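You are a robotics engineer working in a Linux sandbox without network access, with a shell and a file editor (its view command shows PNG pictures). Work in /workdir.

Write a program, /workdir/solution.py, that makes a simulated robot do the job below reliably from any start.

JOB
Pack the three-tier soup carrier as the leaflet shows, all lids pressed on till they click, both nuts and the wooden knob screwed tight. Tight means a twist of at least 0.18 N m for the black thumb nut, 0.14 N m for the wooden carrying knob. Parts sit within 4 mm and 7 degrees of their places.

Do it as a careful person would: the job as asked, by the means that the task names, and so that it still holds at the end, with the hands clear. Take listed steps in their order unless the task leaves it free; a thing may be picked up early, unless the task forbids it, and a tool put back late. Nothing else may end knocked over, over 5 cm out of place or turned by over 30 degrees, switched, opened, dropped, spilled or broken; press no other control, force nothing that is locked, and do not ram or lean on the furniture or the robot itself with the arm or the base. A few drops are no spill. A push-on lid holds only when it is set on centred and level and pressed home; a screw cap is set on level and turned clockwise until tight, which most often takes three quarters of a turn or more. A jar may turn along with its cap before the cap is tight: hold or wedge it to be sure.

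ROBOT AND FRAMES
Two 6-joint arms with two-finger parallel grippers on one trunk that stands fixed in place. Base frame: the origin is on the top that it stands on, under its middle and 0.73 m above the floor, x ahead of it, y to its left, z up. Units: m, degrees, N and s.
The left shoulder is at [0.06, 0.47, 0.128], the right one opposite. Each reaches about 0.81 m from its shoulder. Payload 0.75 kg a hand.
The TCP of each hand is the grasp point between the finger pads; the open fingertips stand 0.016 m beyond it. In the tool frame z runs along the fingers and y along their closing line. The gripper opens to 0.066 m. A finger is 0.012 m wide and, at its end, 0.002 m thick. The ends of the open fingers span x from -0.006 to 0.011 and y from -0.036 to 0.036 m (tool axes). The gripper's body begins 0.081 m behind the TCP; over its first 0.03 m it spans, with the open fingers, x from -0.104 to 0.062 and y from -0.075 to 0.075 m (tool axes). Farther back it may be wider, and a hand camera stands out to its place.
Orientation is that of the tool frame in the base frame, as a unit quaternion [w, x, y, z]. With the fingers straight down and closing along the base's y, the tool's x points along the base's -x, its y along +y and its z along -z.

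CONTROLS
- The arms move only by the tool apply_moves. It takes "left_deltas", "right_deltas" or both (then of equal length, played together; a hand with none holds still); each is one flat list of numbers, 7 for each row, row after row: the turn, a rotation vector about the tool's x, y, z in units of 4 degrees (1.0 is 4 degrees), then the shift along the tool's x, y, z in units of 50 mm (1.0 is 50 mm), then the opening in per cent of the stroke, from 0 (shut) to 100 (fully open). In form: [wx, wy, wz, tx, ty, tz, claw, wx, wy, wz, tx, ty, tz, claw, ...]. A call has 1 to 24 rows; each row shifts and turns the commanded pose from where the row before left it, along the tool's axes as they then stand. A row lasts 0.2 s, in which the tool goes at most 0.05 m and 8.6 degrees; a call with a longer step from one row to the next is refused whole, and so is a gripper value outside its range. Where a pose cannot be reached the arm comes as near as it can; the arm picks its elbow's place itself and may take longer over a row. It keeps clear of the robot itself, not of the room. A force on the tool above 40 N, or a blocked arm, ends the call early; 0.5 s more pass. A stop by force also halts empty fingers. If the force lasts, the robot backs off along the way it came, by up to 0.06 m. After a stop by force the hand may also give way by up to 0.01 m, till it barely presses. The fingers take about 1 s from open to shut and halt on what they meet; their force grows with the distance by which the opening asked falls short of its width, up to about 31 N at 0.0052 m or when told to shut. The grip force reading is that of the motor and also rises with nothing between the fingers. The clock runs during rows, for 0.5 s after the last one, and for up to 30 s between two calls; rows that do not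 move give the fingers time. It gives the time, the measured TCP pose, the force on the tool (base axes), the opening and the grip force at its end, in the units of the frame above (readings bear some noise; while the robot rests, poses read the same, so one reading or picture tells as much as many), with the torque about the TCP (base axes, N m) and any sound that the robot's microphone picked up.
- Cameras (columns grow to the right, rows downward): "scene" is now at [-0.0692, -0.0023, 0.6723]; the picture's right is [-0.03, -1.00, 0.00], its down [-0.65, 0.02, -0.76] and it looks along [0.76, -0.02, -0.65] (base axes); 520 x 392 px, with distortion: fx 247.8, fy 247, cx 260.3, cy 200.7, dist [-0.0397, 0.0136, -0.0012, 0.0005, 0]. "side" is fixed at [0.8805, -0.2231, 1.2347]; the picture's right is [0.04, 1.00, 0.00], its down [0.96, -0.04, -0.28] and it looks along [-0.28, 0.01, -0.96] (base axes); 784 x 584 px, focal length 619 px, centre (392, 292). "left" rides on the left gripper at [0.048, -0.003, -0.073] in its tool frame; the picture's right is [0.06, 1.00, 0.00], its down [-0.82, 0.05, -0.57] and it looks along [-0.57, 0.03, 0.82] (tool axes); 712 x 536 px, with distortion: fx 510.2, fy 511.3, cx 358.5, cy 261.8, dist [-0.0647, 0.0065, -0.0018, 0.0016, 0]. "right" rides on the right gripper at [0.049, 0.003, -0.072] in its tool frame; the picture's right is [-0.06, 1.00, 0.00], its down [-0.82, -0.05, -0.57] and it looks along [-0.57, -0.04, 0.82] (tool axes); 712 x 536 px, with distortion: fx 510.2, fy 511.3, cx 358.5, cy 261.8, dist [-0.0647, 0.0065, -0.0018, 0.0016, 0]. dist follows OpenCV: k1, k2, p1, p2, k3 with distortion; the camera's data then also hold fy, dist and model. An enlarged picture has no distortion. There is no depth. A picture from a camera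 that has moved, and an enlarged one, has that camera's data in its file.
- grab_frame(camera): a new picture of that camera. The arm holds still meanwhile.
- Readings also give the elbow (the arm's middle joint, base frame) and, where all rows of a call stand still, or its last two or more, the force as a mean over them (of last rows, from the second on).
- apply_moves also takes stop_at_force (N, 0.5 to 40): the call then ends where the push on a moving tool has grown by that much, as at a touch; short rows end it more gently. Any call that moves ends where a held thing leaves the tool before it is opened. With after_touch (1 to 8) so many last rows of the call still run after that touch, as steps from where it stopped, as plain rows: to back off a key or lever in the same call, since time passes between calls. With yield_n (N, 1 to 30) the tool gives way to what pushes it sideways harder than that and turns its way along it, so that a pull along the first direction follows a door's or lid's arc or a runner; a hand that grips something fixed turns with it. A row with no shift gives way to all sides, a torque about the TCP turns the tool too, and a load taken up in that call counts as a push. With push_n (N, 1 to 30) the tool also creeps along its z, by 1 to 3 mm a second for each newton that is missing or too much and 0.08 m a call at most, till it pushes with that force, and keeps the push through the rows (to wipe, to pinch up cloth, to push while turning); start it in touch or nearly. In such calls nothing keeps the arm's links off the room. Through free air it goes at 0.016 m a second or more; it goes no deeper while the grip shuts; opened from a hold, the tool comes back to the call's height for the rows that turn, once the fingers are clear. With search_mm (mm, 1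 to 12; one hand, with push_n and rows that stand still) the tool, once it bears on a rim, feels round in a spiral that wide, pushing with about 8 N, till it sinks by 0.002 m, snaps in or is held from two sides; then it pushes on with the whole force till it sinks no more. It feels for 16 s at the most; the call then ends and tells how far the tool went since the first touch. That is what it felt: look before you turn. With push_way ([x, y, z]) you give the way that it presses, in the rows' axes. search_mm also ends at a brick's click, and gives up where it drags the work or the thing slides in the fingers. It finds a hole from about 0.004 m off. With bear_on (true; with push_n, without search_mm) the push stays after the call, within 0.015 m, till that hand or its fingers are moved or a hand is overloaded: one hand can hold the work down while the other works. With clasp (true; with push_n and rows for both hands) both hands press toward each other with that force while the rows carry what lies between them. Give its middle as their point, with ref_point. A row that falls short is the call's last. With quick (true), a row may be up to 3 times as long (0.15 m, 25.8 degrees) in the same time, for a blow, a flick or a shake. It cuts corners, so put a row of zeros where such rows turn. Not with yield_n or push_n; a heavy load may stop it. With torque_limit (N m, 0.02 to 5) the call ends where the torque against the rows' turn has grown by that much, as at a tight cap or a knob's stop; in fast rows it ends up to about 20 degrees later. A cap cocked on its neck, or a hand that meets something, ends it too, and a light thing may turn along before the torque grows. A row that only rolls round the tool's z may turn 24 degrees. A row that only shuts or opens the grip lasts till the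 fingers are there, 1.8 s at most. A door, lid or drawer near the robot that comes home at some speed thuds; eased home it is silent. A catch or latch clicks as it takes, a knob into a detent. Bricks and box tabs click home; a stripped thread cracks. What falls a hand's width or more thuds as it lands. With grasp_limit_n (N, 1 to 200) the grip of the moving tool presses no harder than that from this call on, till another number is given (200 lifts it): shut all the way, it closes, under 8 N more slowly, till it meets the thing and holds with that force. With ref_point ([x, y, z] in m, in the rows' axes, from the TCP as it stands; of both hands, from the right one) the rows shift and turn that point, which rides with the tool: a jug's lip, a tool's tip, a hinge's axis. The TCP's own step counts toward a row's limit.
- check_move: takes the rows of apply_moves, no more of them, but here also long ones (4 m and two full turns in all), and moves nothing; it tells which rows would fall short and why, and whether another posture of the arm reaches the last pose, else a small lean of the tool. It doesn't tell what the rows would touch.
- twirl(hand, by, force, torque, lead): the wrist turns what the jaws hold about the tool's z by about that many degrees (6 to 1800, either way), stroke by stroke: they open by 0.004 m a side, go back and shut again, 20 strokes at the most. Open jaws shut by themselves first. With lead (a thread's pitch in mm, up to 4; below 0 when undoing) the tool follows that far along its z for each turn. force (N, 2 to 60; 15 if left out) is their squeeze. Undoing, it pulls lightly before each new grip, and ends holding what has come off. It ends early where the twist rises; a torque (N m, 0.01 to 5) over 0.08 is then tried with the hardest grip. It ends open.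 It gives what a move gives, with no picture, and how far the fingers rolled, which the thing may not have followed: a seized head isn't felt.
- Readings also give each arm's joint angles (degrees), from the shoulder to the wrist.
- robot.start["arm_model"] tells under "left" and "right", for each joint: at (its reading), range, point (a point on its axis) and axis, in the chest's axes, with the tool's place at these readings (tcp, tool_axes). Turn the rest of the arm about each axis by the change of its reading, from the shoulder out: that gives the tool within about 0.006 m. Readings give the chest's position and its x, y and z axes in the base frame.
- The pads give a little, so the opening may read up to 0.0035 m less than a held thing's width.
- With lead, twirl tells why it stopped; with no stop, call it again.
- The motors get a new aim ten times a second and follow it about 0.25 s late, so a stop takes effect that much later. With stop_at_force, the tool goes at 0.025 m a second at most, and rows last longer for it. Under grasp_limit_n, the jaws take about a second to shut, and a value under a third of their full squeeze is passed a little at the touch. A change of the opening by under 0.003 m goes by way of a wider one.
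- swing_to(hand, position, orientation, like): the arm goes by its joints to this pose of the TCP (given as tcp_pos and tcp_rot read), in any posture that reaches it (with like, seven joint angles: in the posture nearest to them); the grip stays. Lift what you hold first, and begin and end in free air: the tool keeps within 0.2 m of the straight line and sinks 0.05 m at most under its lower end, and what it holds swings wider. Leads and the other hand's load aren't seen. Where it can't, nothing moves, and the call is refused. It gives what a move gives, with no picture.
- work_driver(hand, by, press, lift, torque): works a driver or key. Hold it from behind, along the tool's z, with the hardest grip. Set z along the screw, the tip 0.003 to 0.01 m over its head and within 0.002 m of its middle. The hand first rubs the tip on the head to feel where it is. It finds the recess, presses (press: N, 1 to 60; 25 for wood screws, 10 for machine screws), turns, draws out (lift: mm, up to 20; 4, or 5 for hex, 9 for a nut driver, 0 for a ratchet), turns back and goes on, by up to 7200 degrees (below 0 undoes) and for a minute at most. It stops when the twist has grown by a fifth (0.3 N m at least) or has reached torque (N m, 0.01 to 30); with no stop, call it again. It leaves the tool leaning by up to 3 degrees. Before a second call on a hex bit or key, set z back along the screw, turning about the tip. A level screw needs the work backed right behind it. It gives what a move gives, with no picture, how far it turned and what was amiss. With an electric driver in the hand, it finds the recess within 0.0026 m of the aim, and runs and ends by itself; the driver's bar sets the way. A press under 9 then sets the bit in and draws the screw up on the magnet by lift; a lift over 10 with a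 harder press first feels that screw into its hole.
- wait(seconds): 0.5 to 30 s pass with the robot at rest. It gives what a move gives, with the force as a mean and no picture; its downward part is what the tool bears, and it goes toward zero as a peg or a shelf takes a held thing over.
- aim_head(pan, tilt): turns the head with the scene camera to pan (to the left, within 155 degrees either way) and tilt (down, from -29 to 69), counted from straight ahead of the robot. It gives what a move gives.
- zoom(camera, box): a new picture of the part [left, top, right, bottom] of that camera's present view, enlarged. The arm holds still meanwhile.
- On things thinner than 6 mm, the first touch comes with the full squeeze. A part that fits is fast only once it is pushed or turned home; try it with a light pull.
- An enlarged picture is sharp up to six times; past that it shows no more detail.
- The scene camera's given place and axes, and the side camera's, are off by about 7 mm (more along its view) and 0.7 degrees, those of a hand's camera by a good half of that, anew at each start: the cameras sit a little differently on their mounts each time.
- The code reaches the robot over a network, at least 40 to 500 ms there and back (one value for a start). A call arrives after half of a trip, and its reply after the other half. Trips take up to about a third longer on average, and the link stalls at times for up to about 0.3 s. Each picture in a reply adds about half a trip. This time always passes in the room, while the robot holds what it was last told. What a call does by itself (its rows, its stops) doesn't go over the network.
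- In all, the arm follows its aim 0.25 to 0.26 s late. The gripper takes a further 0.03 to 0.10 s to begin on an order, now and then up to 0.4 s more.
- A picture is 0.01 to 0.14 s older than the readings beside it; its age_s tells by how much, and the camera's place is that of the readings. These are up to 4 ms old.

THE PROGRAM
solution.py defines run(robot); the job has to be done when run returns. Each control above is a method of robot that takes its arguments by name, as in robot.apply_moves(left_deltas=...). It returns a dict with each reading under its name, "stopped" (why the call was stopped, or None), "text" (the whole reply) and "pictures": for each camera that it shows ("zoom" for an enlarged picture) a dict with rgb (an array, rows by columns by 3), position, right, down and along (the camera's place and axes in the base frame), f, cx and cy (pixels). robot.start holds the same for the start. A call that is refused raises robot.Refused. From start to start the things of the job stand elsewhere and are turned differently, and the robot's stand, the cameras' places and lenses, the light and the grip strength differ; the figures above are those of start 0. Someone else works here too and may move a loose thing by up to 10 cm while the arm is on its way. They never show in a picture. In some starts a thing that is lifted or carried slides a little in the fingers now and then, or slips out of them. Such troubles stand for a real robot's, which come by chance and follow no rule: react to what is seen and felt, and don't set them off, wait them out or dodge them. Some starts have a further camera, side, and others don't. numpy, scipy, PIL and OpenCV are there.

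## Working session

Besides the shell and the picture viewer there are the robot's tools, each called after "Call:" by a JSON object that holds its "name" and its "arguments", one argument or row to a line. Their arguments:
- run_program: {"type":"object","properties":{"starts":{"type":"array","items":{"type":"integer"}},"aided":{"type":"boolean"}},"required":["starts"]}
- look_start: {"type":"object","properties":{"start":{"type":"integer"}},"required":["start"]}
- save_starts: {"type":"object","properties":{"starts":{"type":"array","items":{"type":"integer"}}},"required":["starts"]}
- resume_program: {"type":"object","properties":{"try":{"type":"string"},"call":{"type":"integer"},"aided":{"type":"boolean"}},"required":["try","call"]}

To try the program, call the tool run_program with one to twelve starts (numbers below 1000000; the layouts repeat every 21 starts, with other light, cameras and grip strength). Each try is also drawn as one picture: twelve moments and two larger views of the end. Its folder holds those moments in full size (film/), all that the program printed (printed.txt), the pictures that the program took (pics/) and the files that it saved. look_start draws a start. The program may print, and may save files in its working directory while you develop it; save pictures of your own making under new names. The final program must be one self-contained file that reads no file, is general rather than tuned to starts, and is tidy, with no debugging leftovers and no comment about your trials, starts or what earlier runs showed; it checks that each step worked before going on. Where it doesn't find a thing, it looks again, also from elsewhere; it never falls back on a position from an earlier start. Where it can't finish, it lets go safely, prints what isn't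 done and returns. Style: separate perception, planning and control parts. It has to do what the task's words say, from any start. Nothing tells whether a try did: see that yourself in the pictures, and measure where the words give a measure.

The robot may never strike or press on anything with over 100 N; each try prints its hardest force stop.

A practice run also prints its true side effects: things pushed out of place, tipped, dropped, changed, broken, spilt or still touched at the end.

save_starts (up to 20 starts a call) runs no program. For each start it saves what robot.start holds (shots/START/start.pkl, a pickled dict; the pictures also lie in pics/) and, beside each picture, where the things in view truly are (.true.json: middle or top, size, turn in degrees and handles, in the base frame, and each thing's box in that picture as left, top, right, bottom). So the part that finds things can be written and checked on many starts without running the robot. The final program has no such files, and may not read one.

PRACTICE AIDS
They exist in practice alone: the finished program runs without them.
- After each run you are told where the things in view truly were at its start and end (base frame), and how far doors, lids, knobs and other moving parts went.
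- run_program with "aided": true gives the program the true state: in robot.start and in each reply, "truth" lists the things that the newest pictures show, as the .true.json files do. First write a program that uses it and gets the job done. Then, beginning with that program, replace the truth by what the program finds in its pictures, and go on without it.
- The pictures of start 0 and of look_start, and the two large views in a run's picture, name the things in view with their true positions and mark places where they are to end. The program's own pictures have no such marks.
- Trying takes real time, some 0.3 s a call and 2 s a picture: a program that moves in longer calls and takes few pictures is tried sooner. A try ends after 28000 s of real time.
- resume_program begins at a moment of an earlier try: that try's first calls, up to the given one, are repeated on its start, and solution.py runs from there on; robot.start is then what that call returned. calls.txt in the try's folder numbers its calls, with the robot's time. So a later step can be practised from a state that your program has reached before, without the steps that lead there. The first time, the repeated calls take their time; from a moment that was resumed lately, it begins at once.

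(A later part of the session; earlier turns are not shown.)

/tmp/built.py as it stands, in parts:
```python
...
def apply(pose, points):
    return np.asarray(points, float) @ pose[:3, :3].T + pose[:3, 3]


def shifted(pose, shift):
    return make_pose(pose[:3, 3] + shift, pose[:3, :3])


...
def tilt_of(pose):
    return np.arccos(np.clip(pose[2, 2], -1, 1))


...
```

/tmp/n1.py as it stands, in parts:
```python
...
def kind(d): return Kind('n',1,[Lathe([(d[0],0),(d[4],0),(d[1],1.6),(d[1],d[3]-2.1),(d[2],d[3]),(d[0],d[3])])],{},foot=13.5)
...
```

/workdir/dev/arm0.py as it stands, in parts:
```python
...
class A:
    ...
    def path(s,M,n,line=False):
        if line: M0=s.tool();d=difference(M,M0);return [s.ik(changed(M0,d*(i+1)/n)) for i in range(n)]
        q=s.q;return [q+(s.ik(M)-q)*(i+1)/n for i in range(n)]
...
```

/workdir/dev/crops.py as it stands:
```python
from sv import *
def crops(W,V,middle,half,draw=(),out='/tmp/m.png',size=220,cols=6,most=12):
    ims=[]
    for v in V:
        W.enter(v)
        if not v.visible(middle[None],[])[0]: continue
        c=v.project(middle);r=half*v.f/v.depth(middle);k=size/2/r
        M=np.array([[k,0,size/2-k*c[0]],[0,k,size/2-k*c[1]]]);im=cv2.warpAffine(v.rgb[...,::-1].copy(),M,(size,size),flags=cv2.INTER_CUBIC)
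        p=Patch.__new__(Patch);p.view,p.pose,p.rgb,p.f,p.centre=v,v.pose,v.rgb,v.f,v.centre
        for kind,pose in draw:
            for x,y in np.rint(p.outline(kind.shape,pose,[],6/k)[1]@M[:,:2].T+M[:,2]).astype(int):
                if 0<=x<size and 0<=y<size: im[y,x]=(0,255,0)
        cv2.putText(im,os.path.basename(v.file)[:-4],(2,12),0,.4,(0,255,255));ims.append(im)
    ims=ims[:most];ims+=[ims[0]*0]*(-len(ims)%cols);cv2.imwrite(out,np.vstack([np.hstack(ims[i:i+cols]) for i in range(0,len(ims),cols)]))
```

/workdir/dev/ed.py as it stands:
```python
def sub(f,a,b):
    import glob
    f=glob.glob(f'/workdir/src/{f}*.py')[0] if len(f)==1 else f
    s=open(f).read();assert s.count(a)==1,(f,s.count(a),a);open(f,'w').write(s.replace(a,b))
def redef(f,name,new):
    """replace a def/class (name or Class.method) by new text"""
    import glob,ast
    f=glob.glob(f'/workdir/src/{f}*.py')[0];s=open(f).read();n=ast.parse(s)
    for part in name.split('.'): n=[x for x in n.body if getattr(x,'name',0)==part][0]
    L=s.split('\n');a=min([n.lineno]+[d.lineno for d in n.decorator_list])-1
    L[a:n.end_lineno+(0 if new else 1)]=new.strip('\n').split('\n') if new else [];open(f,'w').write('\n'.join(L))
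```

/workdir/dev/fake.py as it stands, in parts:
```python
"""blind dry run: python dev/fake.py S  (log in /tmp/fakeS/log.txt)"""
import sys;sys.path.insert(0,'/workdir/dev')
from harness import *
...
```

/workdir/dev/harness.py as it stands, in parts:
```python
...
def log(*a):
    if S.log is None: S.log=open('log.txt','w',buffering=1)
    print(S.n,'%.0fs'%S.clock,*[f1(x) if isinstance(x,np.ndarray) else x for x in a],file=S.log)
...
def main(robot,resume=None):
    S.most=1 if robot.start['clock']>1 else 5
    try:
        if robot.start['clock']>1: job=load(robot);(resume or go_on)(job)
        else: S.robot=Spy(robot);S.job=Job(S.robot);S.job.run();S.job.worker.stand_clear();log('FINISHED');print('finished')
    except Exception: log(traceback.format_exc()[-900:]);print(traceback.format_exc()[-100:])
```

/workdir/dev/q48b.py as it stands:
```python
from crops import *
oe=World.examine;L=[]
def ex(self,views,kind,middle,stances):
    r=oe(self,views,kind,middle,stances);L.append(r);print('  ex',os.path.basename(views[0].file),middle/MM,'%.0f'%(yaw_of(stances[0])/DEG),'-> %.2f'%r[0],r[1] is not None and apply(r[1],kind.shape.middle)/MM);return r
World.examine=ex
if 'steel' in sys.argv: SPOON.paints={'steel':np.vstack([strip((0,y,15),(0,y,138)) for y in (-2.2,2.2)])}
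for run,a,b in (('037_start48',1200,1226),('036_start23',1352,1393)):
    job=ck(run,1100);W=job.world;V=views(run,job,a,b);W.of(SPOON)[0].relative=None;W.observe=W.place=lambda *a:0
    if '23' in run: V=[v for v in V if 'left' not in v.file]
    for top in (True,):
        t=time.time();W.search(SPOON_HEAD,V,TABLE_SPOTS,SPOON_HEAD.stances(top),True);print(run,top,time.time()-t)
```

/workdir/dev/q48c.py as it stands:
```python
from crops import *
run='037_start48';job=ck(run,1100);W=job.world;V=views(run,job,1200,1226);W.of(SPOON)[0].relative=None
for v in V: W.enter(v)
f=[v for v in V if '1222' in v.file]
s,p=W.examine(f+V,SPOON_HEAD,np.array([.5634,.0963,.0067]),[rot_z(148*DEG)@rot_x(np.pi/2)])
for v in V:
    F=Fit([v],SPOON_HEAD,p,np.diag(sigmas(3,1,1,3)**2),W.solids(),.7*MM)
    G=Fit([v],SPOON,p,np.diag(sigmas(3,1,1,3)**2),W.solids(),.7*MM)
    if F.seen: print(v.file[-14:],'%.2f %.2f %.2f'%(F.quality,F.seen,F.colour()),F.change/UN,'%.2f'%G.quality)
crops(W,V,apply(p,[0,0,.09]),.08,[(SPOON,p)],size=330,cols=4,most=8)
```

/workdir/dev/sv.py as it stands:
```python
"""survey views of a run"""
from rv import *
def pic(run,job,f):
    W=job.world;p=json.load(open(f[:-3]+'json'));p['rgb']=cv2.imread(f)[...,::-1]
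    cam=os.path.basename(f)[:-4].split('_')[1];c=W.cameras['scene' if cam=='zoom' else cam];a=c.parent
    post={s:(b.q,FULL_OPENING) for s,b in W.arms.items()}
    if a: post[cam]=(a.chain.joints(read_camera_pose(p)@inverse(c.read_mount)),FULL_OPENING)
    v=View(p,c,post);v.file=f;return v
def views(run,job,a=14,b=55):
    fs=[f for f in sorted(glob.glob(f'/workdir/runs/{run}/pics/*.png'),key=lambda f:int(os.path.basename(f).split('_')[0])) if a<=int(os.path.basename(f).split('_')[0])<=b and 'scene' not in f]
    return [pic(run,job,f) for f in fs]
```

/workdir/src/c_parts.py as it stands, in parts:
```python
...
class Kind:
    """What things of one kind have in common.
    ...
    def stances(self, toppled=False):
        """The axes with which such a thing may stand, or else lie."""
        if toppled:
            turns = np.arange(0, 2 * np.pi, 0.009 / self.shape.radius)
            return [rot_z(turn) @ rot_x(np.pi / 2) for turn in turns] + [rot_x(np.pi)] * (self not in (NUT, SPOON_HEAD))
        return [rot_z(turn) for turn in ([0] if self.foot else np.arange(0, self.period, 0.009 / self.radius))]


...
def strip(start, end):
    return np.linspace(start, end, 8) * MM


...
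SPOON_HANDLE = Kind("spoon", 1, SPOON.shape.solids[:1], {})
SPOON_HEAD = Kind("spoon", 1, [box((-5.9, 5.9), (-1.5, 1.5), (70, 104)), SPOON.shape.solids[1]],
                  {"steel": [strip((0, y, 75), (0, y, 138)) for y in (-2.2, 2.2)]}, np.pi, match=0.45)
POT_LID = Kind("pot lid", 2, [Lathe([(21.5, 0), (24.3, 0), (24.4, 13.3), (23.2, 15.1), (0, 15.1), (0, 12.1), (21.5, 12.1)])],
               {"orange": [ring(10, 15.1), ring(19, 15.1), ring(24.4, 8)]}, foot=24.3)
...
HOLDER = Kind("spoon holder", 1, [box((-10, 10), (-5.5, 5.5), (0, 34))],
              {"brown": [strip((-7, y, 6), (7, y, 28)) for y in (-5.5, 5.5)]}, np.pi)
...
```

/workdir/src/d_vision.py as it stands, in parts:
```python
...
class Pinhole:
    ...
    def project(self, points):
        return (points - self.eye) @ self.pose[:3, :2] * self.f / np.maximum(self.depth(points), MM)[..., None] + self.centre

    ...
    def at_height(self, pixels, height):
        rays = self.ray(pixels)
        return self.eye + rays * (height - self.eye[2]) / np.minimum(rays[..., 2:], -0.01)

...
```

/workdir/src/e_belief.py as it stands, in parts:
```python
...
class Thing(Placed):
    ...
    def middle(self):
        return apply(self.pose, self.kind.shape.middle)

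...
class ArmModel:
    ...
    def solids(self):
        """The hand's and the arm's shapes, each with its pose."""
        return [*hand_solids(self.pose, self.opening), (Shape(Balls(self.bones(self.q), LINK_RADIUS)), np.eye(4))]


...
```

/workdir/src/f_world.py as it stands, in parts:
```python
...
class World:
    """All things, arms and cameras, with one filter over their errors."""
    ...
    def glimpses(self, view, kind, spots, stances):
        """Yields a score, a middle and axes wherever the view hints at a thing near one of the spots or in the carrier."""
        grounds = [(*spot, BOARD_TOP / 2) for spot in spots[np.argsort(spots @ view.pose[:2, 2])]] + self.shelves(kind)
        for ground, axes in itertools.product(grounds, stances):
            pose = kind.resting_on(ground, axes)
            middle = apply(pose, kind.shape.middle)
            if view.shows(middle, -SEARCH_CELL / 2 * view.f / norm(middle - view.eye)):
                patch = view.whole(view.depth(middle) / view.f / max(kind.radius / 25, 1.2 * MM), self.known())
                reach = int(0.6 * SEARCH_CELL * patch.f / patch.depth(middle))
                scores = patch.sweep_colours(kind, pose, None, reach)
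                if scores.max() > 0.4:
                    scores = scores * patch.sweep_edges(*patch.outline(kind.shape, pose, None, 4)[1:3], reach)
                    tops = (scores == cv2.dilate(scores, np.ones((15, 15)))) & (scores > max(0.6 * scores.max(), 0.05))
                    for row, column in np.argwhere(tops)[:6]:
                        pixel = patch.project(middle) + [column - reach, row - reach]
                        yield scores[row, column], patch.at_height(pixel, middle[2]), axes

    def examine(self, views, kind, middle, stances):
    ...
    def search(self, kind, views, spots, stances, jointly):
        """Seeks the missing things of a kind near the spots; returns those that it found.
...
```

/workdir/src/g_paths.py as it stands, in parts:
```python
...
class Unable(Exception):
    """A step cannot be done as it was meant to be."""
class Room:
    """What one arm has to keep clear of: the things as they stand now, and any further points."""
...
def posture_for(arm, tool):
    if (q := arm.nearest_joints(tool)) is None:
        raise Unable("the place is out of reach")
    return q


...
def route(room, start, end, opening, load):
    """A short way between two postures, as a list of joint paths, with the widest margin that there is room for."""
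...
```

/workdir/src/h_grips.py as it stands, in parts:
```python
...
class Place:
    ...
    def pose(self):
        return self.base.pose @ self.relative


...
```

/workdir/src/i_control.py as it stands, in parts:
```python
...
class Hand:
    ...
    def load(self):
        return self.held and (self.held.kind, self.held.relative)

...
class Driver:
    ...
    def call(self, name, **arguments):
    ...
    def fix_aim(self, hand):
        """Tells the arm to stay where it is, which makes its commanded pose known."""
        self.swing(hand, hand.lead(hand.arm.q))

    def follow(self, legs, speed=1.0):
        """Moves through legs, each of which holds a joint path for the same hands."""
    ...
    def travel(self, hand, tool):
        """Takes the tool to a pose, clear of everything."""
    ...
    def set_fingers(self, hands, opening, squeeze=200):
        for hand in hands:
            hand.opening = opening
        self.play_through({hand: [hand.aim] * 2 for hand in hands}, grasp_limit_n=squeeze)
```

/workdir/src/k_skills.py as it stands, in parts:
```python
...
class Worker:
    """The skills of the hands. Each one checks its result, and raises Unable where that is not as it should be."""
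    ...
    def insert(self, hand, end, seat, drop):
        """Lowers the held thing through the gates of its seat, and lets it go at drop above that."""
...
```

View /tmp/m.png

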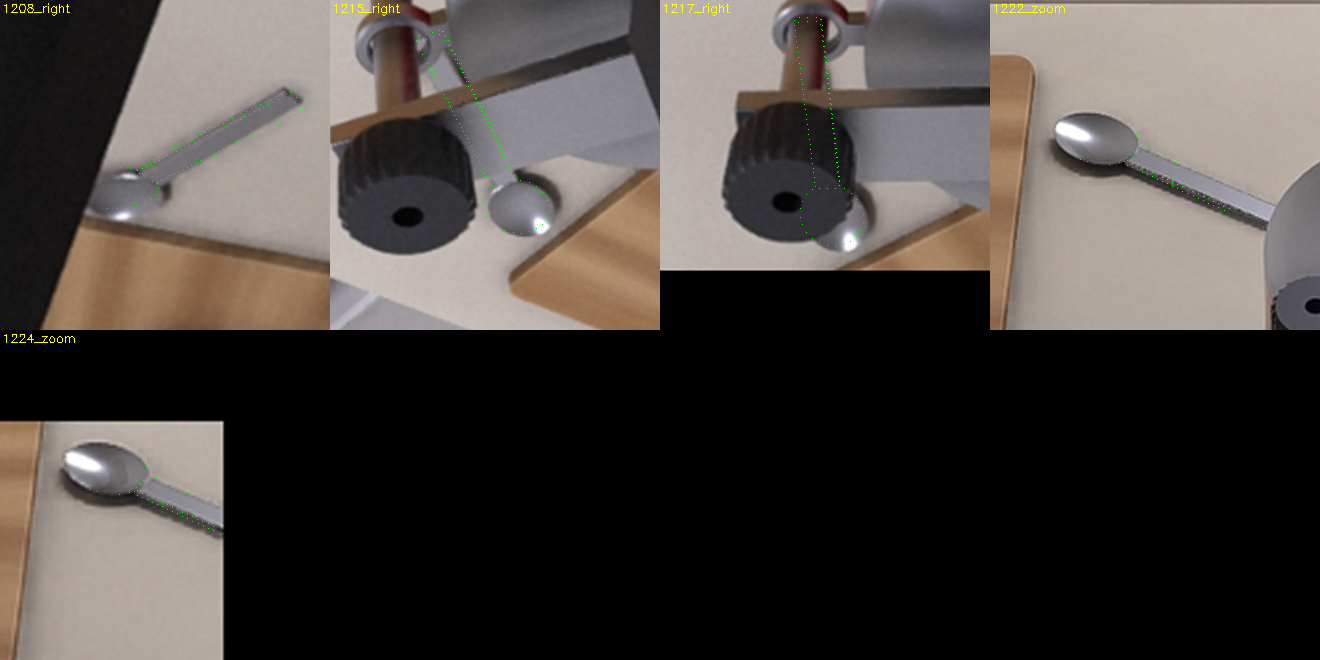

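```bash
cd /workdir; python - <<'E'
import sys;sys.path.insert(0,'/workdir/dev')
from ed import *
sub('c','''SPOON_HEAD = Kind("spoon", 1, [box((-5.9, 5.9), (-1.5, 1.5), (70, 104)), SPOON.shape.solids[1]],
                  {"steel": [strip((0, y, 75), (0, y, 138)) for y in (-2.2, 2.2)]}, np.pi, match=0.45)
''','''# The bowl counts threefold, as it is what tells a lying spoon from any straight edge.
LYING_SPOON = Kind("spoon", 1, [SPOON.shape.solids[number] for number in (0, 1, 1, 1)],
                   {"steel": [strip((0, y, 15), (0, y, 138)) for y in (-2.2, 2.2)]}, np.pi)
''')
E
sed -i 's/SPOON_HEAD/LYING_SPOON/g' src/*.py dev/q48b.py dev/q48c.py; ./py dev/q48b.py
```

```text
  ex 1208_right.png [484.1 613.1   6.7] 96 -> 0.49 [484.5 628.3   2.2]
  ex 1208_right.png [478.1 616.2   6.7] 96 -> 0.49 [477.6 628.7   2.2]
  ex 1208_right.png [501.4 614.4   6.7] 96 -> 0.46 [501.0 628.2   2.2]
  ex 1208_right.png [428.4 614.2   6.7] 96 -> 0.48 [427.9 628.7   2.2]
  ex 1208_right.png [527.5 613.6   6.7] 96 -> 0.45 [528.4 628.2   2.2]
  ex 1208_right.png [521.8 616.6   6.7] 96 -> 0.47 [521.3 629.4   2.2]
  ex 1208_right.png [502.4 620.5   6.7] 89 -> 0.46 [500.5 633.0   2.1]
  ex 1212_right.png [ 514.0 -657.2    6.7] 110 -> 0.21 [ 515.8 -668.9    2.1]
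  ex 1208_right.png [430.8 611.2   6.7] 96 -> 0.46 [428.9 627.6   2.3]
  ex 1212_right.png [ 521.8 -655.2    6.7] -100 -> 0.23 [ 529.8 -665.4    2.1]
  ex 1208_right.png [455.6 613.3   6.7] 96 -> 0.51 [456.4 627.7   2.2]
  ex 1208_right.png [536.8 623.0   6.7] -86 -> 0.42 [534.1 636.7   2.2]
  ex 1208_right.png [409.3 608.5   6.7] 103 -> 0.44 [413.0 622.2   2.2]
037_start48 True 54.05749535560608
  ex 1377_right.png [508.1  15.3   6.7] 55 -> 0.69 [511.3  20.5   2.3]
  ex 1377_right.png [510.7  18.8   6.7] 48 -> 0.67 [511.5  20.8   2.1]
  ex 1377_right.png [500.2   3.3   6.7] 69 -> 0.24 [502.3   7.5   2.2]
  ex 1390_zoom.png [504.8  30.3   6.7] 62 -> 0.68 [511.4  20.7   2.1]
  ex 1385_right.png [498.4   2.7   6.7] 69 -> 0.29 [503.0   9.0   2.2]
  ex 1387_right.png [239.2  29.3   6.7] -175 -> 0.00 False
  ex 1387_right.png [236.2  35.1   6.7] 21 -> 0.00 False
  ex 1381_right.png [ 612.7 -662.4    6.7] -79 -> 0.29 [ 615.1 -671.2    2.1]
  ex 1387_right.png [221.8  25.7   6.7] 14 -> 0.00 False
  ex 1381_right.png [ 619.0 -665.6    6.7] -86 -> 0.33 [ 623.0 -672.3    2.4]
  ex 1387_right.png [225.1  40.5   6.7] 21 -> 0.00 False
  ex 1381_right.png [ 515.8 -668.5    6.7] -86 -> 0.32 [ 518.5 -673.9    2.1]
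  ex 1381_right.png [ 595.1 -667.2    6.7] -79 -> 0.31 [ 598.9 -673.8    2.1]
036_start23 True 63.63758420944214
```

```bash
cd /workdir; python - <<'E'
import sys;sys.path.insert(0,'/workdir/dev')
from ed import *
sub('c','''# The bowl counts threefold, as it is what tells a lying spoon from any straight edge.
LYING_SPOON = Kind("spoon", 1, [SPOON.shape.solids[number] for number in (0, 1, 1, 1)],
                   {"steel": [strip((0, y, 15), (0, y, 138)) for y in (-2.2, 2.2)]}, np.pi)
''','''LYING_SPOON = Kind("spoon", 1, [box((-5.9, 5.9), (-1.5, 1.5), (60, 104)), SPOON.shape.solids[1]],
                  {"steel": [strip((0, y, 65), (0, y, 138)) for y in (-2.2, 2.2)]}, np.pi)
''')
sub('f','''                        pixel = patch.project(middle) + [column - reach, row - reach]
                        yield scores[row, column], patch.at_height(pixel, middle[2]), axes
''','''                        there = patch.at_height(patch.project(middle) + [column - reach, row - reach], middle[2])
                        if np.all((TABLE_LOW < there[:2]) & (there[:2] < TABLE_HIGH)) or kind is LEAFLET:
                            yield scores[row, column], there, axes
''')
E
sed -i 's/LYING_SPOON/SPOON_HEAD/g' src/*.py dev/q48b.py dev/q48c.py; (./py dev/q48b.py > /tmp/a.txt 2>&1 &) ; ./py dev/off4.py 8 11 3 2>&1 | tail -12; cat /tmp/a.txt
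```

```text
base MB 89
8 times [28.3  7.3  7.8 25.2] MB 248 ['yoke rests', 'spoon', 'phial'] missing []
   [ 0.3 -5.  -0.1] rms [0.5 0.4 0.5] []
11 times [32.6  8.9  8.2 34.7] MB 271 ['yoke rests', 'spoon', 'roll', 'phial'] missing []
   [-5.8 -8.1 -0.1] rms [0.6 0.5 0.4] []
3 times [34.8  8.2  7.2 10.8] MB 304 ['yoke rests', 'spoon', 'nut'] missing []
   [-1.8 -2.3 -0.2] rms [0.4 0.5 0.4] []
  ex 1222_zoom.png [561.6  94.9   6.7] 156 -> 0.37 [569.0  91.6   2.2]
  ex 1222_zoom.png [559.3  88.2   6.7] 156 -> 0.37 [569.2  91.4   2.2]
  ex 1217_right.png [ 227.1 -125.9    6.7] 89 -> 0.13 [ 225.8 -125.8    2.2]
  ex 1219_right.png [ 221.1 -131.1    6.7] 67 -> 0.20 [ 217.0 -128.9    2.3]
  ex 1208_right.png [565.3 102.3   6.7] -171 -> 0.07 [584.2 107.8   2.2]
  ex 1222_zoom.png [559.9  74.5   6.7] -4 -> 0.20 [561.2  75.4   2.0]
  ex 1219_right.png [ 257.5 -151.9    6.7] 67 -> 0.13 [ 261.7 -129.2    2.1]
  ex 1225_zoom.png [ 255.1 -148.9    6.7] 67 -> 0.31 [ 257.7 -150.5    2.2]
  ex 1208_right.png [566.4  72.5   6.7] 144 -> 0.34 [566.3  77.5   2.4]
  ex 1219_right.png [223.6 -29.1   6.7] 11 -> 0.00 False
  ex 1219_right.png [ 226.6 -141.6    6.7] -104 -> 0.28 [ 225.8 -138.4    2.2]
  ex 1222_zoom.png [552.4  60.0   6.7] -27 -> 0.27 [557.0  59.4   2.2]
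  ex 1215_right.png [553.3  58.4   6.7] -49 -> 0.13 [557.8  61.2   2.3]
037_start48 True 19.801511526107788
  ex 1377_right.png [533.1  -4.5   6.7] 56 -> 0.57 [534.1   1.9   2.1]
  ex 1377_right.png [534.5  -2.8   6.7] 44 -> 0.60 [534.4   2.2   2.0]
  ex 1377_right.png [480.8  38.8   6.7] -127 -> 0.41 [484.5  43.4   2.1]
  ex 1377_right.png [483.4  38.8   6.7] -138 -> 0.32 [486.3  44.7   2.2]
  ex 1387_right.png [232.3  10.0   6.7] -171 -> 0.00 False
  ex 1387_right.png [244.7   7.8   6.7] 178 -> 0.00 False
  ex 1352_zoom.png [ 231.5 -165.9    6.7] -116 -> 0.44 [ 236.3 -167.3    2.3]
  ex 1393_zoom.png [ 229.4 -164.6    6.7] -116 -> 0.43 [ 235.5 -166.9    2.3]
  ex 1387_right.png [228.4  10.0   6.7] -160 -> 0.00 False
  ex 1387_right.png [245.3 -16.4   6.7] 178 -> 0.00 False
  ex 1390_zoom.png [451.1  66.4   6.7] -127 -> 0.42 [454.2  67.4   2.0]
  ex 1377_right.png [454.6  59.8   6.7] -127 -> 0.42 [454.3  67.4   2.1]
  ex 1387_right.png [251.4 -13.5   6.7] -160 -> 0.00 False
036_start23 True 24.42234492301941
```

```bash
cd /workdir; grep -h -A25 '"carrier spoon"' shots/0/pics/*.true.json shots/0/*.true.json 2>/dev/null | tr -d ' \n' | cut -c1-400; echo; grep -h -A14 "MOVE spoon" runs/037_start4[457]/log.txt | grep -E "MOVE|fingers" | cut -c1-150; ls runs/037_start48 | head -20; grep -i spoon runs/037_start48/*.txt | grep -v log.txt | head
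```

```text
{"time_s":0.0,"things":[{"name":"carrierframe","centre":[0.51,-0.05,0.093],"size":[0.172,0.172,0.187],"yaw":90.0,"tilt":0,"foot_top_z":[0.0,0.187],"box":[56,180,278,547]},{"name":"bluetin","centre":[0.445,-0.41,0.034],"size":[0.169,0.121,0.05],"yaw":90.0,"tilt":0,"foot_top_z":[0.009,0.059],"handles":[[0.503,-0.41,0.053]]},{"name":"greentin","centre":[0.63,-0.45,0.034],"size":[0.169,0.121,0.05],"ya

1076 1650s MOVE spoon left pitch 20 at [-0.9 0.0 147.7] cost 0.2/3.1 [491.3 237.4 9.2] tilt 1 -> [429.8 21.6 12.1] SEAT
1085 1667s     fingers [4.6]
1164 2017s MOVE spoon left pitch 38 at [-3.3 0.0 147.9] cost 0.3/4.2 [545.5 183.5 9.0] tilt 1 -> [468.3 -53.6 11.8] SEAT
1172 2034s     fingers [4.0]
1086 2105s MOVE spoon left pitch 20 at [-0.9 0.0 147.7] cost 0.2/3.3 [496.4 229.4 9.3] tilt 1 -> [428.3 23.1 11.9] SEAT
1094 2123s     fingers [4.3]
calls.txt
ck
film
film.png
log.txt
ov
pics
printed.txt
solution.py
src
world.pkl
```

```bash
cd /workdir; python - <<'E'
import json,glob
for f in glob.glob('shots/[0-3]/**/*.true.json',recursive=True):
    for t in json.load(open(f))['things']:
        if 'spoon' in t['name']: print(f,t)
E
```

```text
shots/3/pics/000_side.true.json {'name': 'carrier spoon', 'centre': [0.541, 0.19, 0.083], 'size': [0.032, 0.006, 0.147], 'yaw': 91.0, 'tilt': 2, 'foot_top_z': [0.009, 0.156], 'box': [422, 395, 435, 411]}
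shots/3/pics/000_scene.true.json {'name': 'carrier spoon', 'centre': [0.541, 0.19, 0.083], 'size': [0.032, 0.006, 0.147], 'yaw': 91.0, 'tilt': 2, 'foot_top_z': [0.009, 0.156], 'box': [149, 141, 156, 150]}
shots/3/pics/000_right.true.json {'name': 'carrier spoon', 'centre': [0.541, 0.19, 0.083], 'size': [0.032, 0.006, 0.147], 'yaw': 91.0, 'tilt': 2, 'foot_top_z': [0.009, 0.156]}
shots/3/pics/000_left.true.json {'name': 'carrier spoon', 'centre': [0.541, 0.19, 0.083], 'size': [0.032, 0.006, 0.147], 'yaw': 91.0, 'tilt': 2, 'foot_top_z': [0.009, 0.156], 'box': [424, 341, 476, 460]}
shots/2/pics/000_side.true.json {'name': 'carrier spoon', 'centre': [0.492, 0.23, 0.083], 'size': [0.032, 0.006, 0.147], 'yaw': 90.0, 'tilt': 2, 'foot_top_z': [0.009, 0.156], 'box': [529, 237, 550, 254]}
shots/2/pics/000_scene.true.json {'name': 'carrier spoon', 'centre': [0.492, 0.23, 0.083], 'size': [0.032, 0.006, 0.147], 'yaw': 90.0, 'tilt': 2, 'foot_top_z': [0.009, 0.156], 'box': [177, 199, 185, 213]}
shots/2/pics/000_right.true.json {'name': 'carrier spoon', 'centre': [0.492, 0.23, 0.083], 'size': [0.032, 0.006, 0.147], 'yaw': 90.0, 'tilt': 2, 'foot_top_z': [0.009, 0.156]}
shots/2/pics/000_left.true.json {'name': 'carrier spoon', 'centre': [0.492, 0.23, 0.083], 'size': [0.032, 0.006, 0.147], 'yaw': 90.0, 'tilt': 2, 'foot_top_z': [0.009, 0.156], 'box': [414, 306, 489, 461]}
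shots/0/pics/000_side.true.json {'name': 'carrier spoon', 'centre': [0.544, 0.217, 0.083], 'size': [0.032, 0.006, 0.147], 'yaw': 90.0, 'tilt': 2, 'foot_top_z': [0.009, 0.156], 'box': [600, 274, 629, 295]}
shots/0/pics/000_scene.true.json {'name': 'carrier spoon', 'centre': [0.544, 0.217, 0.083], 'size': [0.032, 0.006, 0.147], 'yaw': 90.0, 'tilt': 2, 'foot_top_z': [0.009, 0.156]}
shots/0/pics/000_right.true.json {'name': 'carrier spoon', 'centre': [0.544, 0.217, 0.083], 'size': [0.032, 0.006, 0.147], 'yaw': 90.0, 'tilt': 2, 'foot_top_z': [0.009, 0.156]}
shots/0/pics/000_left.true.json {'name': 'carrier spoon', 'centre': [0.544, 0.217, 0.083], 'size': [0.032, 0.006, 0.147], 'yaw': 90.0, 'tilt': 2, 'foot_top_z': [0.009, 0.156], 'box': [516, 376, 598, 545]}
shots/1/pics/000_side.true.json {'name': 'carrier spoon', 'centre': [0.491, 0.18, 0.083], 'size': [0.032, 0.006, 0.147], 'yaw': 90.0, 'tilt': 2, 'foot_top_z': [0.009, 0.156], 'box': [497, 233, 516, 258]}
shots/1/pics/000_scene.true.json {'name': 'carrier spoon', 'centre': [0.491, 0.18, 0.083], 'size': [0.032, 0.006, 0.147], 'yaw': 90.0, 'tilt': 2, 'foot_top_z': [0.009, 0.156], 'box': [185, 174, 197, 194]}
shots/1/pics/000_right.true.json {'name': 'carrier spoon', 'centre': [0.491, 0.18, 0.083], 'size': [0.032, 0.006, 0.147], 'yaw': 90.0, 'tilt': 2, 'foot_top_z': [0.009, 0.156]}
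shots/1/pics/000_left.true.json {'name': 'carrier spoon', 'centre': [0.491, 0.18, 0.083], 'size': [0.032, 0.006, 0.147], 'yaw': 90.0, 'tilt': 2, 'foot_top_z': [0.009, 0.156], 'box': [441, 289, 510, 441]}
```

```bash
cd /workdir; cat dev/stub.py; cat > dev/inject.py <<'E'
"""dev only: lets chosen things fall once, to exercise the recovery"""
from harness import *
def inject(plan):
    o=Worker.insert
    def insert(s,hand,end,seat,drop):
        modes=plan.get(seat.kind.name)
        mode=modes and seat.base.kind is not HOLDER and modes.pop(0)
        if not mode: return o(s,hand,end,seat,drop)
        d=s.driver;goal=shifted(end.tool,end.rise*UP)
        if mode=='carrier': d.travel(hand,goal)
        else:
            if not hand.aim_known: d.fix_aim(hand)
            path=np.vstack(route(Room(s.world,hand.arm),hand.arm.q,posture_for(hand.arm,goal),hand.arm.opening,hand.load))
            d.follow([{hand:path[:max(int(len(path)*mode),2)]}])
        log('INJECT',seat.kind.name,hand.held.pose[:3,3]/MM);d.set_fingers([hand],hand.grip.width+.012);d.call('wait',seconds=1)
        raise Unable('injected slip')
    Worker.insert=insert
E
cat > solution.py <<'E'
import sys;sys.path.insert(0,'/workdir/dev')
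from inject import *
def run(robot):
    if os.getcwd().endswith('61'): inject({'spoon':[.4],'roll':[0,'carrier'],'pot lid':['carrier']})
    else: inject({'spoon':[.55],'pot lid':[.6],'phial':['carrier',.5],'nut':[.5],'knob':[.5],'yoke':[.3],'steel lid':['carrier']})
    main(robot)
E
```

```text
import sys;sys.path.insert(0,'/workdir/dev')
from harness import *
def run(robot):
    main(robot)
```

Call:
{"name": "run_program", "arguments": {
  "starts": [61,43]
}}

```text
start 61: the program ran to its end; ended at 1570 s after 1016 calls; force stops 0; side effects: none; picture: runs/038_start61/film.png
truly, at the start (base frame, m): carrier frame middle [0.46, 0.0, 0.093], turned 90.0 degrees; blue tin middle [0.36, -0.44, 0.034], turned -60.0 degrees; green tin middle [0.626, -0.416, 0.034], turned 47.0 degrees; red soup tin middle [0.338, 0.388, 0.034], turned 137.0 degrees; mini roll middle [0.218, -0.256, 0.015], turned -109.0 degrees; mini roll middle [0.394, -0.292, 0.024], turned -26.0 degrees; mini roll middle [0.476, -0.129, 0.024], turned 145.0 degrees; mini roll middle [0.589, -0.098, 0.015], turned 104.0 degrees; chutney pot middle [0.661, -0.071, 0.015], turned 42.0 degrees; oil phial middle [0.326, -0.085, 0.019], turned -30.0 degrees; chutney pot middle [0.568, -0.165, 0.024], turned -30.0 degrees; oil phial middle [0.641, 0.214, 0.028], turned -58.0 degrees; carrier yoke middle [0.415, 0.155, 0.026], turned -180.0 degrees; carrier spoon middle [0.491, 0.23, 0.083], turned 90.0 degrees; chutney lid middle [0.648, -0.207, 0.016], turned -152.0 degrees; chutney lid middle [0.627, 0.074, 0.008], turned -103.0 degrees
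truly, at the end (base frame, m): carrier frame middle [0.352, -0.064, 0.093], turned 170.0 degrees; blue tin middle [0.352, -0.063, 0.033], turned 170.0 degrees; green tin middle [0.352, -0.063, 0.079], turned 170.0 degrees; red soup tin middle [0.352, -0.063, 0.125], turned 170.0 degrees; mini roll middle [0.327, -0.084, 0.027], turned -58.0 degrees; mini roll middle [0.331, -0.035, 0.027], turned 5.0 degrees; mini roll middle [0.373, -0.089, 0.027], turned -15.0 degrees; mini roll middle [0.379, -0.043, 0.027], turned 95.0 degrees; chutney pot middle [0.378, -0.067, 0.072], turned 63.0 degrees; oil phial middle [0.344, -0.101, 0.077], turned 0.0 degrees; chutney pot middle [0.323, -0.057, 0.072], turned 111.0 degrees; oil phial middle [0.357, -0.025, 0.077], turned -136.0 degrees; carrier yoke middle [0.352, -0.064, 0.179], turned 170.0 degrees; carrier spoon middle [0.491, 0.23, 0.083], turned 90.0 degrees; chutney lid middle [0.323, -0.057, 0.083], turned 32.0 degrees; chutney lid middle [0.378, -0.067, 0.083], turned -99.0 degrees
('too many')
                                       ^^^^^^^^^^^^^^^^^^^^^^^^^^
KeyError: 'too many'

start 43: the program ran to its end; ended at 2193 s after 1129 calls; force stops 0; side effects: none; picture: runs/038_start43/film.png
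truly, at the start (base frame, m): carrier frame middle [0.457, -0.067, 0.093], turned 88.0 degrees; blue tin middle [0.358, -0.437, 0.034], turned 163.0 degrees; green tin middle [0.561, -0.42, 0.034], turned 90.0 degrees; red soup tin middle [0.316, 0.367, 0.034], turned -119.0 degrees; mini roll middle [0.233, -0.304, 0.015], turned 171.0 degrees; mini roll middle [0.433, -0.231, 0.024], turned 28.0 degrees; mini roll middle [0.456, -0.316, 0.024], turned 93.0 degrees; mini roll middle [0.584, -0.096, 0.015], turned 2.0 degrees; chutney pot middle [0.661, -0.388, 0.02], turned -6.0 degrees; oil phial middle [0.589, 0.029, 0.019], turned -104.0 degrees; chutney pot middle [0.653, -0.071, 0.015], turned 102.0 degrees; oil phial middle [0.44, 0.32, 0.028], turned 115.0 degrees; carrier yoke middle [0.415, 0.105, 0.026], turned -180.0 degrees; carrier spoon middle [0.491, 0.18, 0.083], turned 90.0 degrees; chutney lid middle [0.568, -0.29, 0.017], turned 95.0 degrees; chutney lid middle [0.659, -0.147, 0.008], turned 1.0 degrees
truly, at the end (base frame, m): carrier frame middle [0.392, -0.092, 0.093], turned 118.0 degrees; blue tin middle [0.391, -0.093, 0.033], turned -62.0 degrees; green tin middle [0.391, -0.093, 0.079], turned 118.0 degrees; red soup tin middle [0.391, -0.093, 0.125], turned -62.0 degrees; mini roll middle [0.357, -0.085, 0.027], turned 151.0 degrees; mini roll middle [0.38, -0.127, 0.027], turned 128.0 degrees; mini roll middle [0.402, -0.061, 0.027], turned -59.0 degrees; mini roll middle [0.425, -0.101, 0.027], turned -58.0 degrees; chutney pot middle [0.378, -0.07, 0.072], turned 96.0 degrees; oil phial middle [0.426, -0.075, 0.077], turned 91.0 degrees; chutney pot middle [0.404, -0.118, 0.072], turned 85.0 degrees; oil phial middle [0.357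, -0.112, 0.077], turned 20.0 degrees; carrier yoke middle [0.392, -0.092, 0.179], turned 118.0 degrees; carrier spoon middle [0.422, 0.034, 0.002], turned 97.0 degrees; chutney lid middle [0.378, -0.07, 0.083], turned -147.0 degrees; chutney lid middle [0.404, -0.118, 0.083], turned -76.0 degrees
('too many')
                                       ^^^^^^^^^^^^^^^^^^^^^^^^^^
KeyError: 'too many'
```

```bash
cd /workdir; for s in 61 43; do echo == $s; grep -E "UNABLE|FIND|FOUND|thud|INJECT|missing" runs/038_start$s/log.txt | sed 's/the commanded pose is now the measured one//' | cut -c1-150; done
```

```text
== 61
96 236s UNABLE the knob is nowhere to be seen ['persist', 'f', 'find_things', 'seek']
97 268s missing ['knob']
270 553s INJECT roll [366.3 1.1 156.2]
271 554s TEXT apply_moves ['heard: thud']
272 556s UNABLE injected slip ['f', 'fill', 'bring', 'insert']
273 560s FIND roll [366.3 1.2 0.0]
277 569s FOUND roll [369.9 0.8 9.1] tilt 0
277 569s UNABLE no hand can take the roll ['f', 'fill', 'bring', 'plan_move']
277 569s UNABLE no hand can take the roll ['f', 'fill', 'bring', 'plan_move']
535 933s INJECT pot lid [351.4 -16.4 115.5]
537 935s UNABLE injected slip ['f', 'fill', 'bring', 'insert']
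538 937s FIND pot lid [351.4 -16.3 0.0]
541 942s FOUND pot lid [351.2 -16.4 76.3] tilt 4
999 1547s UNABLE the right hand is held up ['take', 'lift', 'follow', 'expect']
1002 1551s UNABLE the right hand is held up ['free_hands', 'lift', 'follow', 'expect']
1005 1555s UNABLE the right hand is held up ['free_hands', 'lift', 'follow', 'expect']
1008 1558s UNABLE the right hand is held up ['free_hands', 'lift', 'follow', 'expect']
1011 1566s UNABLE stopped in row 15 (right hand): the held thing left the tool;  ['put_down', 'travel', 'follow', 'play_through']
1013 1567s FIND nut [371.9 -125.7 0.0]
1016 1570s FOUND nut [216.1 -153.9 14.8] tilt 89
1016 1570s UNABLE no hand can take the nut ['f', 'fill', 'bring', 'plan_move']
== 43
54 150s missing []
430 855s INJECT pot lid [351.9 -185.6 135.5]
431 856s TEXT apply_moves ['heard: thud']
432 858s UNABLE injected slip ['f', 'fill', 'bring', 'insert']
433 860s FIND pot lid [352.2 -186.1 0.0]
436 864s FOUND pot lid [351.7 -190.4 9.0] tilt 0
554 1092s INJECT phial [359.0 -110.4 84.4]
556 1095s UNABLE injected slip ['f', 'fill', 'bring', 'insert']
557 1098s FIND phial [359.3 -110.2 0.0]
564 1110s FOUND phial [359.8 -113.3 58.0] tilt 3
578 1146s INJECT phial [471.2 -41.5 126.9]
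579 1148s TEXT apply_moves ['heard: thud']
580 1150s UNABLE injected slip ['f', 'fill', 'bring', 'insert']
581 1153s FIND phial [471.0 -42.2 0.0]
584 1157s FOUND phial [523.0 -19.6 9.4] tilt 88
740 1454s INJECT steel lid [393.1 -93.7 171.7]
742 1458s UNABLE injected slip ['f', 'fill', 'bring', 'insert']
743 1460s FIND steel lid [392.6 -93.4 0.0]
747 1470s FOUND steel lid [393.8 -92.4 146.0] tilt 0
774 1520s INJECT yoke [417.8 105.3 156.0]
775 1522s TEXT apply_moves ['heard: thud']
776 1524s UNABLE injected slip ['f', 'fill', 'bring', 'insert']
777 1526s FIND yoke [417.3 106.5 0.0]
780 1530s FOUND yoke [417.3 102.3 18.1] tilt 2
826 1608s INJECT nut [345.4 52.3 190.7]
827 1610s TEXT apply_moves ['heard: thud']
828 1612s UNABLE injected slip ['f', 'fill', 'bring', 'insert']
829 1614s FIND nut [345.3 52.7 0.0]
832 1618s FOUND nut [346.0 52.0 -0.0] tilt 0
1123 2182s INJECT spoon [504.6 46.0 55.0]
1125 2187s UNABLE injected slip ['f', 'fill', 'bring', 'insert']
1126 2188s FIND spoon [502.3 46.9 0.0]
1129 2192s FOUND spoon [497.7 44.3 1.7] tilt 88
1129 2192s UNABLE no hand can take the spoon ['f', 'fill', 'bring', 'plan_move']
1129 2192s UNABLE no hand can take the spoon ['f', 'fill', 'bring', 'plan_move']
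1129 2192s UNABLE no hand can take the spoon ['f', 'fill', 'bring', 'plan_move']
1129 2192s UNABLE no hand can take the spoon ['f', 'fill', 'bring', 'plan_move']
1129 2192s UNABLE no hand can take the spoon ['f', 'fill', 'bring', 'plan_move']
```

```bash
cd /workdir; grep -nE "MARK|STATION" runs/038_start61/log.txt | tail -5; grep -E "MOVE|SEAT|FASTEN|stroke|gate|UNABLE" runs/038_start61/log.txt | sed -n '/MOVE yoke/,$p' | cut -c1-170; W=170 ./lr 038 61 980 1000; grep MARK runs/038_start43/log.txt | awk '{print $1,$NF}' | tr '\n' ' '
```

```text
360:630 1064s MARK done cpu 232
384:663 1106s MARK done cpu 238
427:727 1177s MARK done cpu 246
464:778 1242s MARK done cpu 251
491:813 1282s MARK done cpu 254
778 1242s MOVE yoke left pitch 20 at [22.9 -0.0 15.7] cost 0.3/3.0 [414.8 158.4 18.2] tilt 1 -> [373.6 -33.0 170.8] SEAT
804 1272s   gate True [1.0 -1.1 -7.7 0.0 0.7 -0.0]
812 1280s SEAT yoke False [1.4 -0.6 -1.2 -1.5 0.6 0.3]
812 1280s SEAT yoke True [1.4 -0.6 -1.2 -1.5 0.6 0.3]
813 1282s MOVE nut left pitch 10 at [0.6 0.0 20.9] cost 0.2/2.6 [354.2 206.2 8.8] tilt 0 -> [312.3 8.3 180.4] SEAT
840 1312s   gate False [0.1 -0.3 -4.5 1.7 0.2 -0.0]
848 1316s   gate False [-1.0 1.3 6.1 1.2 -0.3 -0.0]
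863 1329s   gate False [0.5 -0.1 1.9 1.2 -0.1 -0.0]
870 1332s   gate True [0.0 0.3 -4.8 0.5 -0.0 -0.0]
880 1345s SEAT nut False [0.3 -0.1 6.7 0.1 -0.0 0.0]
882 1349s FASTEN nut left pitch 9 at [-1.7 0.0 22.5] cost 0.5 [312.2 8.1 181.6]
889 1358s   stroke [-40.0 35.0] 14 0.12 -> 75 False [73.7 -0.1 181.9] [373.4 -33.4]
897 1369s   stroke [-40.0 35.0] 14 0.12 -> 74 False [73.9 0.0 181.7] [373.2 -33.4]
905 1380s   stroke [-40.0 35.0] 14 0.12 -> 74 False [73.9 0.1 181.5] [373.3 -33.5]
913 1396s   stroke [-155.0 155.0] 14 0.12 -> 310 False [73.9 0.1 181.2] [373.4 -33.6]
921 1412s   stroke [-155.0 155.0] 14 0.12 -> 310 False [73.8 0.2 180.6] [373.2 -33.5]
929 1429s   stroke [-155.0 155.0] 14 0.12 -> 310 False [73.8 0.2 179.7] [373.2 -33.6]
937 1446s   stroke [-155.0 155.0] 14 0.12 -> 310 False [73.8 0.3 178.7] [373.3 -33.7]
945 1462s   stroke [-155.0 155.0] 14 0.12 -> 310 False [73.8 0.3 177.7] [373.2 -33.8]
953 1478s   stroke [-155.0 155.0] 14 0.12 -> 310 False [73.7 0.3 176.8] [373.3 -34.1]
962 1493s   stroke [-155.0 155.0] 14 0.12 -> 99 True [73.8 0.3 176.0] [373.2 -34.0]
971 1510s   stroke [-25.0 25.0] 200 0.32 -> 39 True [73.7 7.3 175.3] [372.9 -34.4]
980 1521s   stroke [-25.0 25.0] 200 0.32 -> 6 True [73.2 6.0 175.2] [370.9 -37.5]
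988 1526s SEAT nut False [-1.4 -3.2 0.6 -0.1 -0.2 0.0]
988 1526s MOVE nut right pitch 20 at [-0.9 0.0 21.7] cost 0.5/2.8 [307.4 -0.1 175.6] tilt 0 -> [308.8 3.1 180.5] SEAT
999 1547s UNABLE the right hand is held up ['take', 'lift', 'follow', 'expect']
1002 1551s UNABLE the right hand is held up ['free_hands', 'lift', 'follow', 'expect']
1005 1555s UNABLE the right hand is held up ['free_hands', 'lift', 'follow', 'expect']
1008 1558s UNABLE the right hand is held up ['free_hands', 'lift', 'follow', 'expect']
1011 1566s UNABLE stopped in row 15 (right hand): the held thing left the tool; the commanded pose is now the measured one ['put_down', 'travel', 'follow', 'play_through'
1016 1570s UNABLE no hand can take the nut ['f', 'fill', 'bring', 'plan_move']
980 stroke [-25.0 25.0] 200 0.32 -> 6 True [73.2 6.0 175.2] [370.9 -37.5]
981 see left nut ok q0.69 v1.00 s0.7 [-0.0 0.3 0.2 -0.5 0.1 -0.2] +1 yoke q0.53 v0.82 s6
986 see left nut ok q0.60 v1.00 s0.5 [0.5 -0.0 -0.2 0.2 -0.3 0.0] +2 yoke q0.54 v0.87 s5
987 see scene nut ok q0.71 v0.53 s0.9 [1.1 0.5 -0.9 0.3 -0.2 0.0] +5 yoke q0.52 v0.76 s6
988 see right nut ok q0.62 v1.00 s0.9 [-0.5 4.9 -1.3 0.0 -0.1 -0.0] +2 yoke q0.47 v0.61 s6
988 SEAT nut False [-1.4 -3.2 0.6 -0.1 -0.2 0.0]
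988 MOVE nut right pitch 20 at [-0.9 0.0 21.7] cost 0.5/2.8 [307.4 -0.1 175.6] tilt 0 -> [308.8 3.1 180.5] SEAT
991 see right nut ok q0.56 v1.00 s0.7 [0.2 0.6 -0.7 0.0 0.3 0.0] +0
994 see right nut ok q0.60 v0.97 s0.7 [0.1 0.3 -0.6 0.0 0.1 0.0] +0
996 settle 1 [0.7 0.1 3.0] -> [-0.4 0.2 0.6]
997 fingers [26.9]
999 UNABLE the right hand is held up ['take', 'lift', 'follow', 'expect']
1000 fingers [26.9]
54 50 78 72 124 76 159 80 201 85 241 90 276 93 331 98 362 101 419 109 478 118 521 122 565 134 656 170 726 177 761 180 815 187 974 198 1110 204 
```

```bash
cd /workdir; cat > dev/q61.py <<'E'
from crops import *
oe=World.examine
def ex(self,views,kind,middle,stances):
    r=oe(self,views,kind,middle,stances);print('  ex',os.path.basename(views[0].file),middle/MM,len(stances),'%.0f'%(tilt_of(stances[0])/DEG),'-> %.2f'%r[0],r[1] is not None and apply(r[1],kind.shape.middle)/MM);return r
World.examine=ex
run='038_start61';job=ck(run,0);W=job.world;V=views(run,job,14,54)
crops(W,V,np.array([.632,.508,.017]),.07,[(BOARD,b.pose) for b in W.of(BOARD)],size=250,cols=5)
for top in (0,1):
    print(W.search(KNOB,V,TABLE_SPOTS,KNOB.stances(top),True))
E
./py dev/q61.py
```

```text
  ex 032_left.png [619.6 516.8  21.4] 1 0 -> 0.38 [620.9 520.1  18.4]
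  ex 022_left.png [614.6 518.9  21.4] 1 0 -> 0.38 [620.8 520.0  18.5]
  ex 017_zoom.png [ 370.4 -272.0   21.4] 1 0 -> 0.20 [ 369.8 -271.7   26.0]
  ex 019_zoom.png [ 371.2 -272.0   21.4] 1 0 -> 0.20 [ 370.0 -272.0   26.0]
  ex 038_left.png [ 534.0 -119.2   21.4] 1 0 -> 0.10 [ 536.9 -128.0   20.3]
  ex 036_left.png [ 533.0 -121.8   21.4] 1 0 -> 0.09 [ 538.1 -128.5   25.6]
  ex 017_zoom.png [ 754.9 -494.1   21.4] 1 0 -> 0.08 [ 760.5 -497.7   14.9]
  ex 017_zoom.png [ 753.5 -493.1   21.4] 1 0 -> 0.07 [ 759.3 -497.1   15.7]
  ex 017_zoom.png [ 445.5 -119.4   21.4] 1 0 -> 0.16 [ 455.2 -119.1   16.6]
  ex 017_zoom.png [ 446.2 -119.9   21.4] 1 0 -> 0.19 [ 456.5 -119.2   16.8]
  ex 045_right.png [ 480.6 -595.9   21.4] 1 0 -> 0.15 [ 485.0 -599.4   15.7]
  ex 038_left.png [ 376.7 -243.6   21.4] 1 0 -> 0.04 [ 371.8 -232.7   25.3]
  ex 017_zoom.png [ 530.3 -147.5   21.4] 1 0 -> 0.06 [ 528.1 -146.7   23.8]
[]
  ex 022_left.png [616.1 519.6  23.3] 1 90 -> 0.22 [618.8 520.3  12.0]
  ex 015_zoom.png [612.8 513.5  23.3] 1 90 -> 0.26 [624.8 522.6  17.3]
  ex 017_zoom.png [ 756.7 -494.7   23.3] 1 90 -> 0.12 [ 758.5 -497.6   14.8]
  ex 017_zoom.png [ 755.3 -494.9   23.3] 1 90 -> 0.10 [ 760.5 -496.7   15.2]
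  ex 015_zoom.png [627.3 519.5  23.3] 1 90 -> 0.35 [624.6 522.3  14.8]
  ex 019_zoom.png [ 371.2 -272.1   23.3] 1 90 -> 0.15 [ 370.4 -270.0   25.4]
  ex 019_zoom.png [ 370.8 -272.0   23.3] 1 90 -> 0.14 [ 365.7 -268.8   32.7]
  ex 015_zoom.png [602.5 512.5  23.3] 1 90 -> 0.24 [617.8 521.7  15.1]
  ex 036_left.png [ 692.7 -243.8   23.3] 1 90 -> 0.05 [ 698.9 -249.3   18.1]
  ex 036_left.png [ 698.3 -243.7   23.3] 1 90 -> 0.06 [ 705.3 -249.0   15.3]
  ex 019_zoom.png [ 540.0 -145.3   23.3] 1 90 -> 0.10 [ 535.7 -144.7   29.0]
  ex 016_zoom.png [ 539.8 -146.6   23.3] 1 90 -> 0.12 [ 536.1 -151.8   26.1]
  ex 027_left.png [479.3 242.6  23.3] 1 90 -> 0.08 [480.5 242.8  28.2]
[]
```

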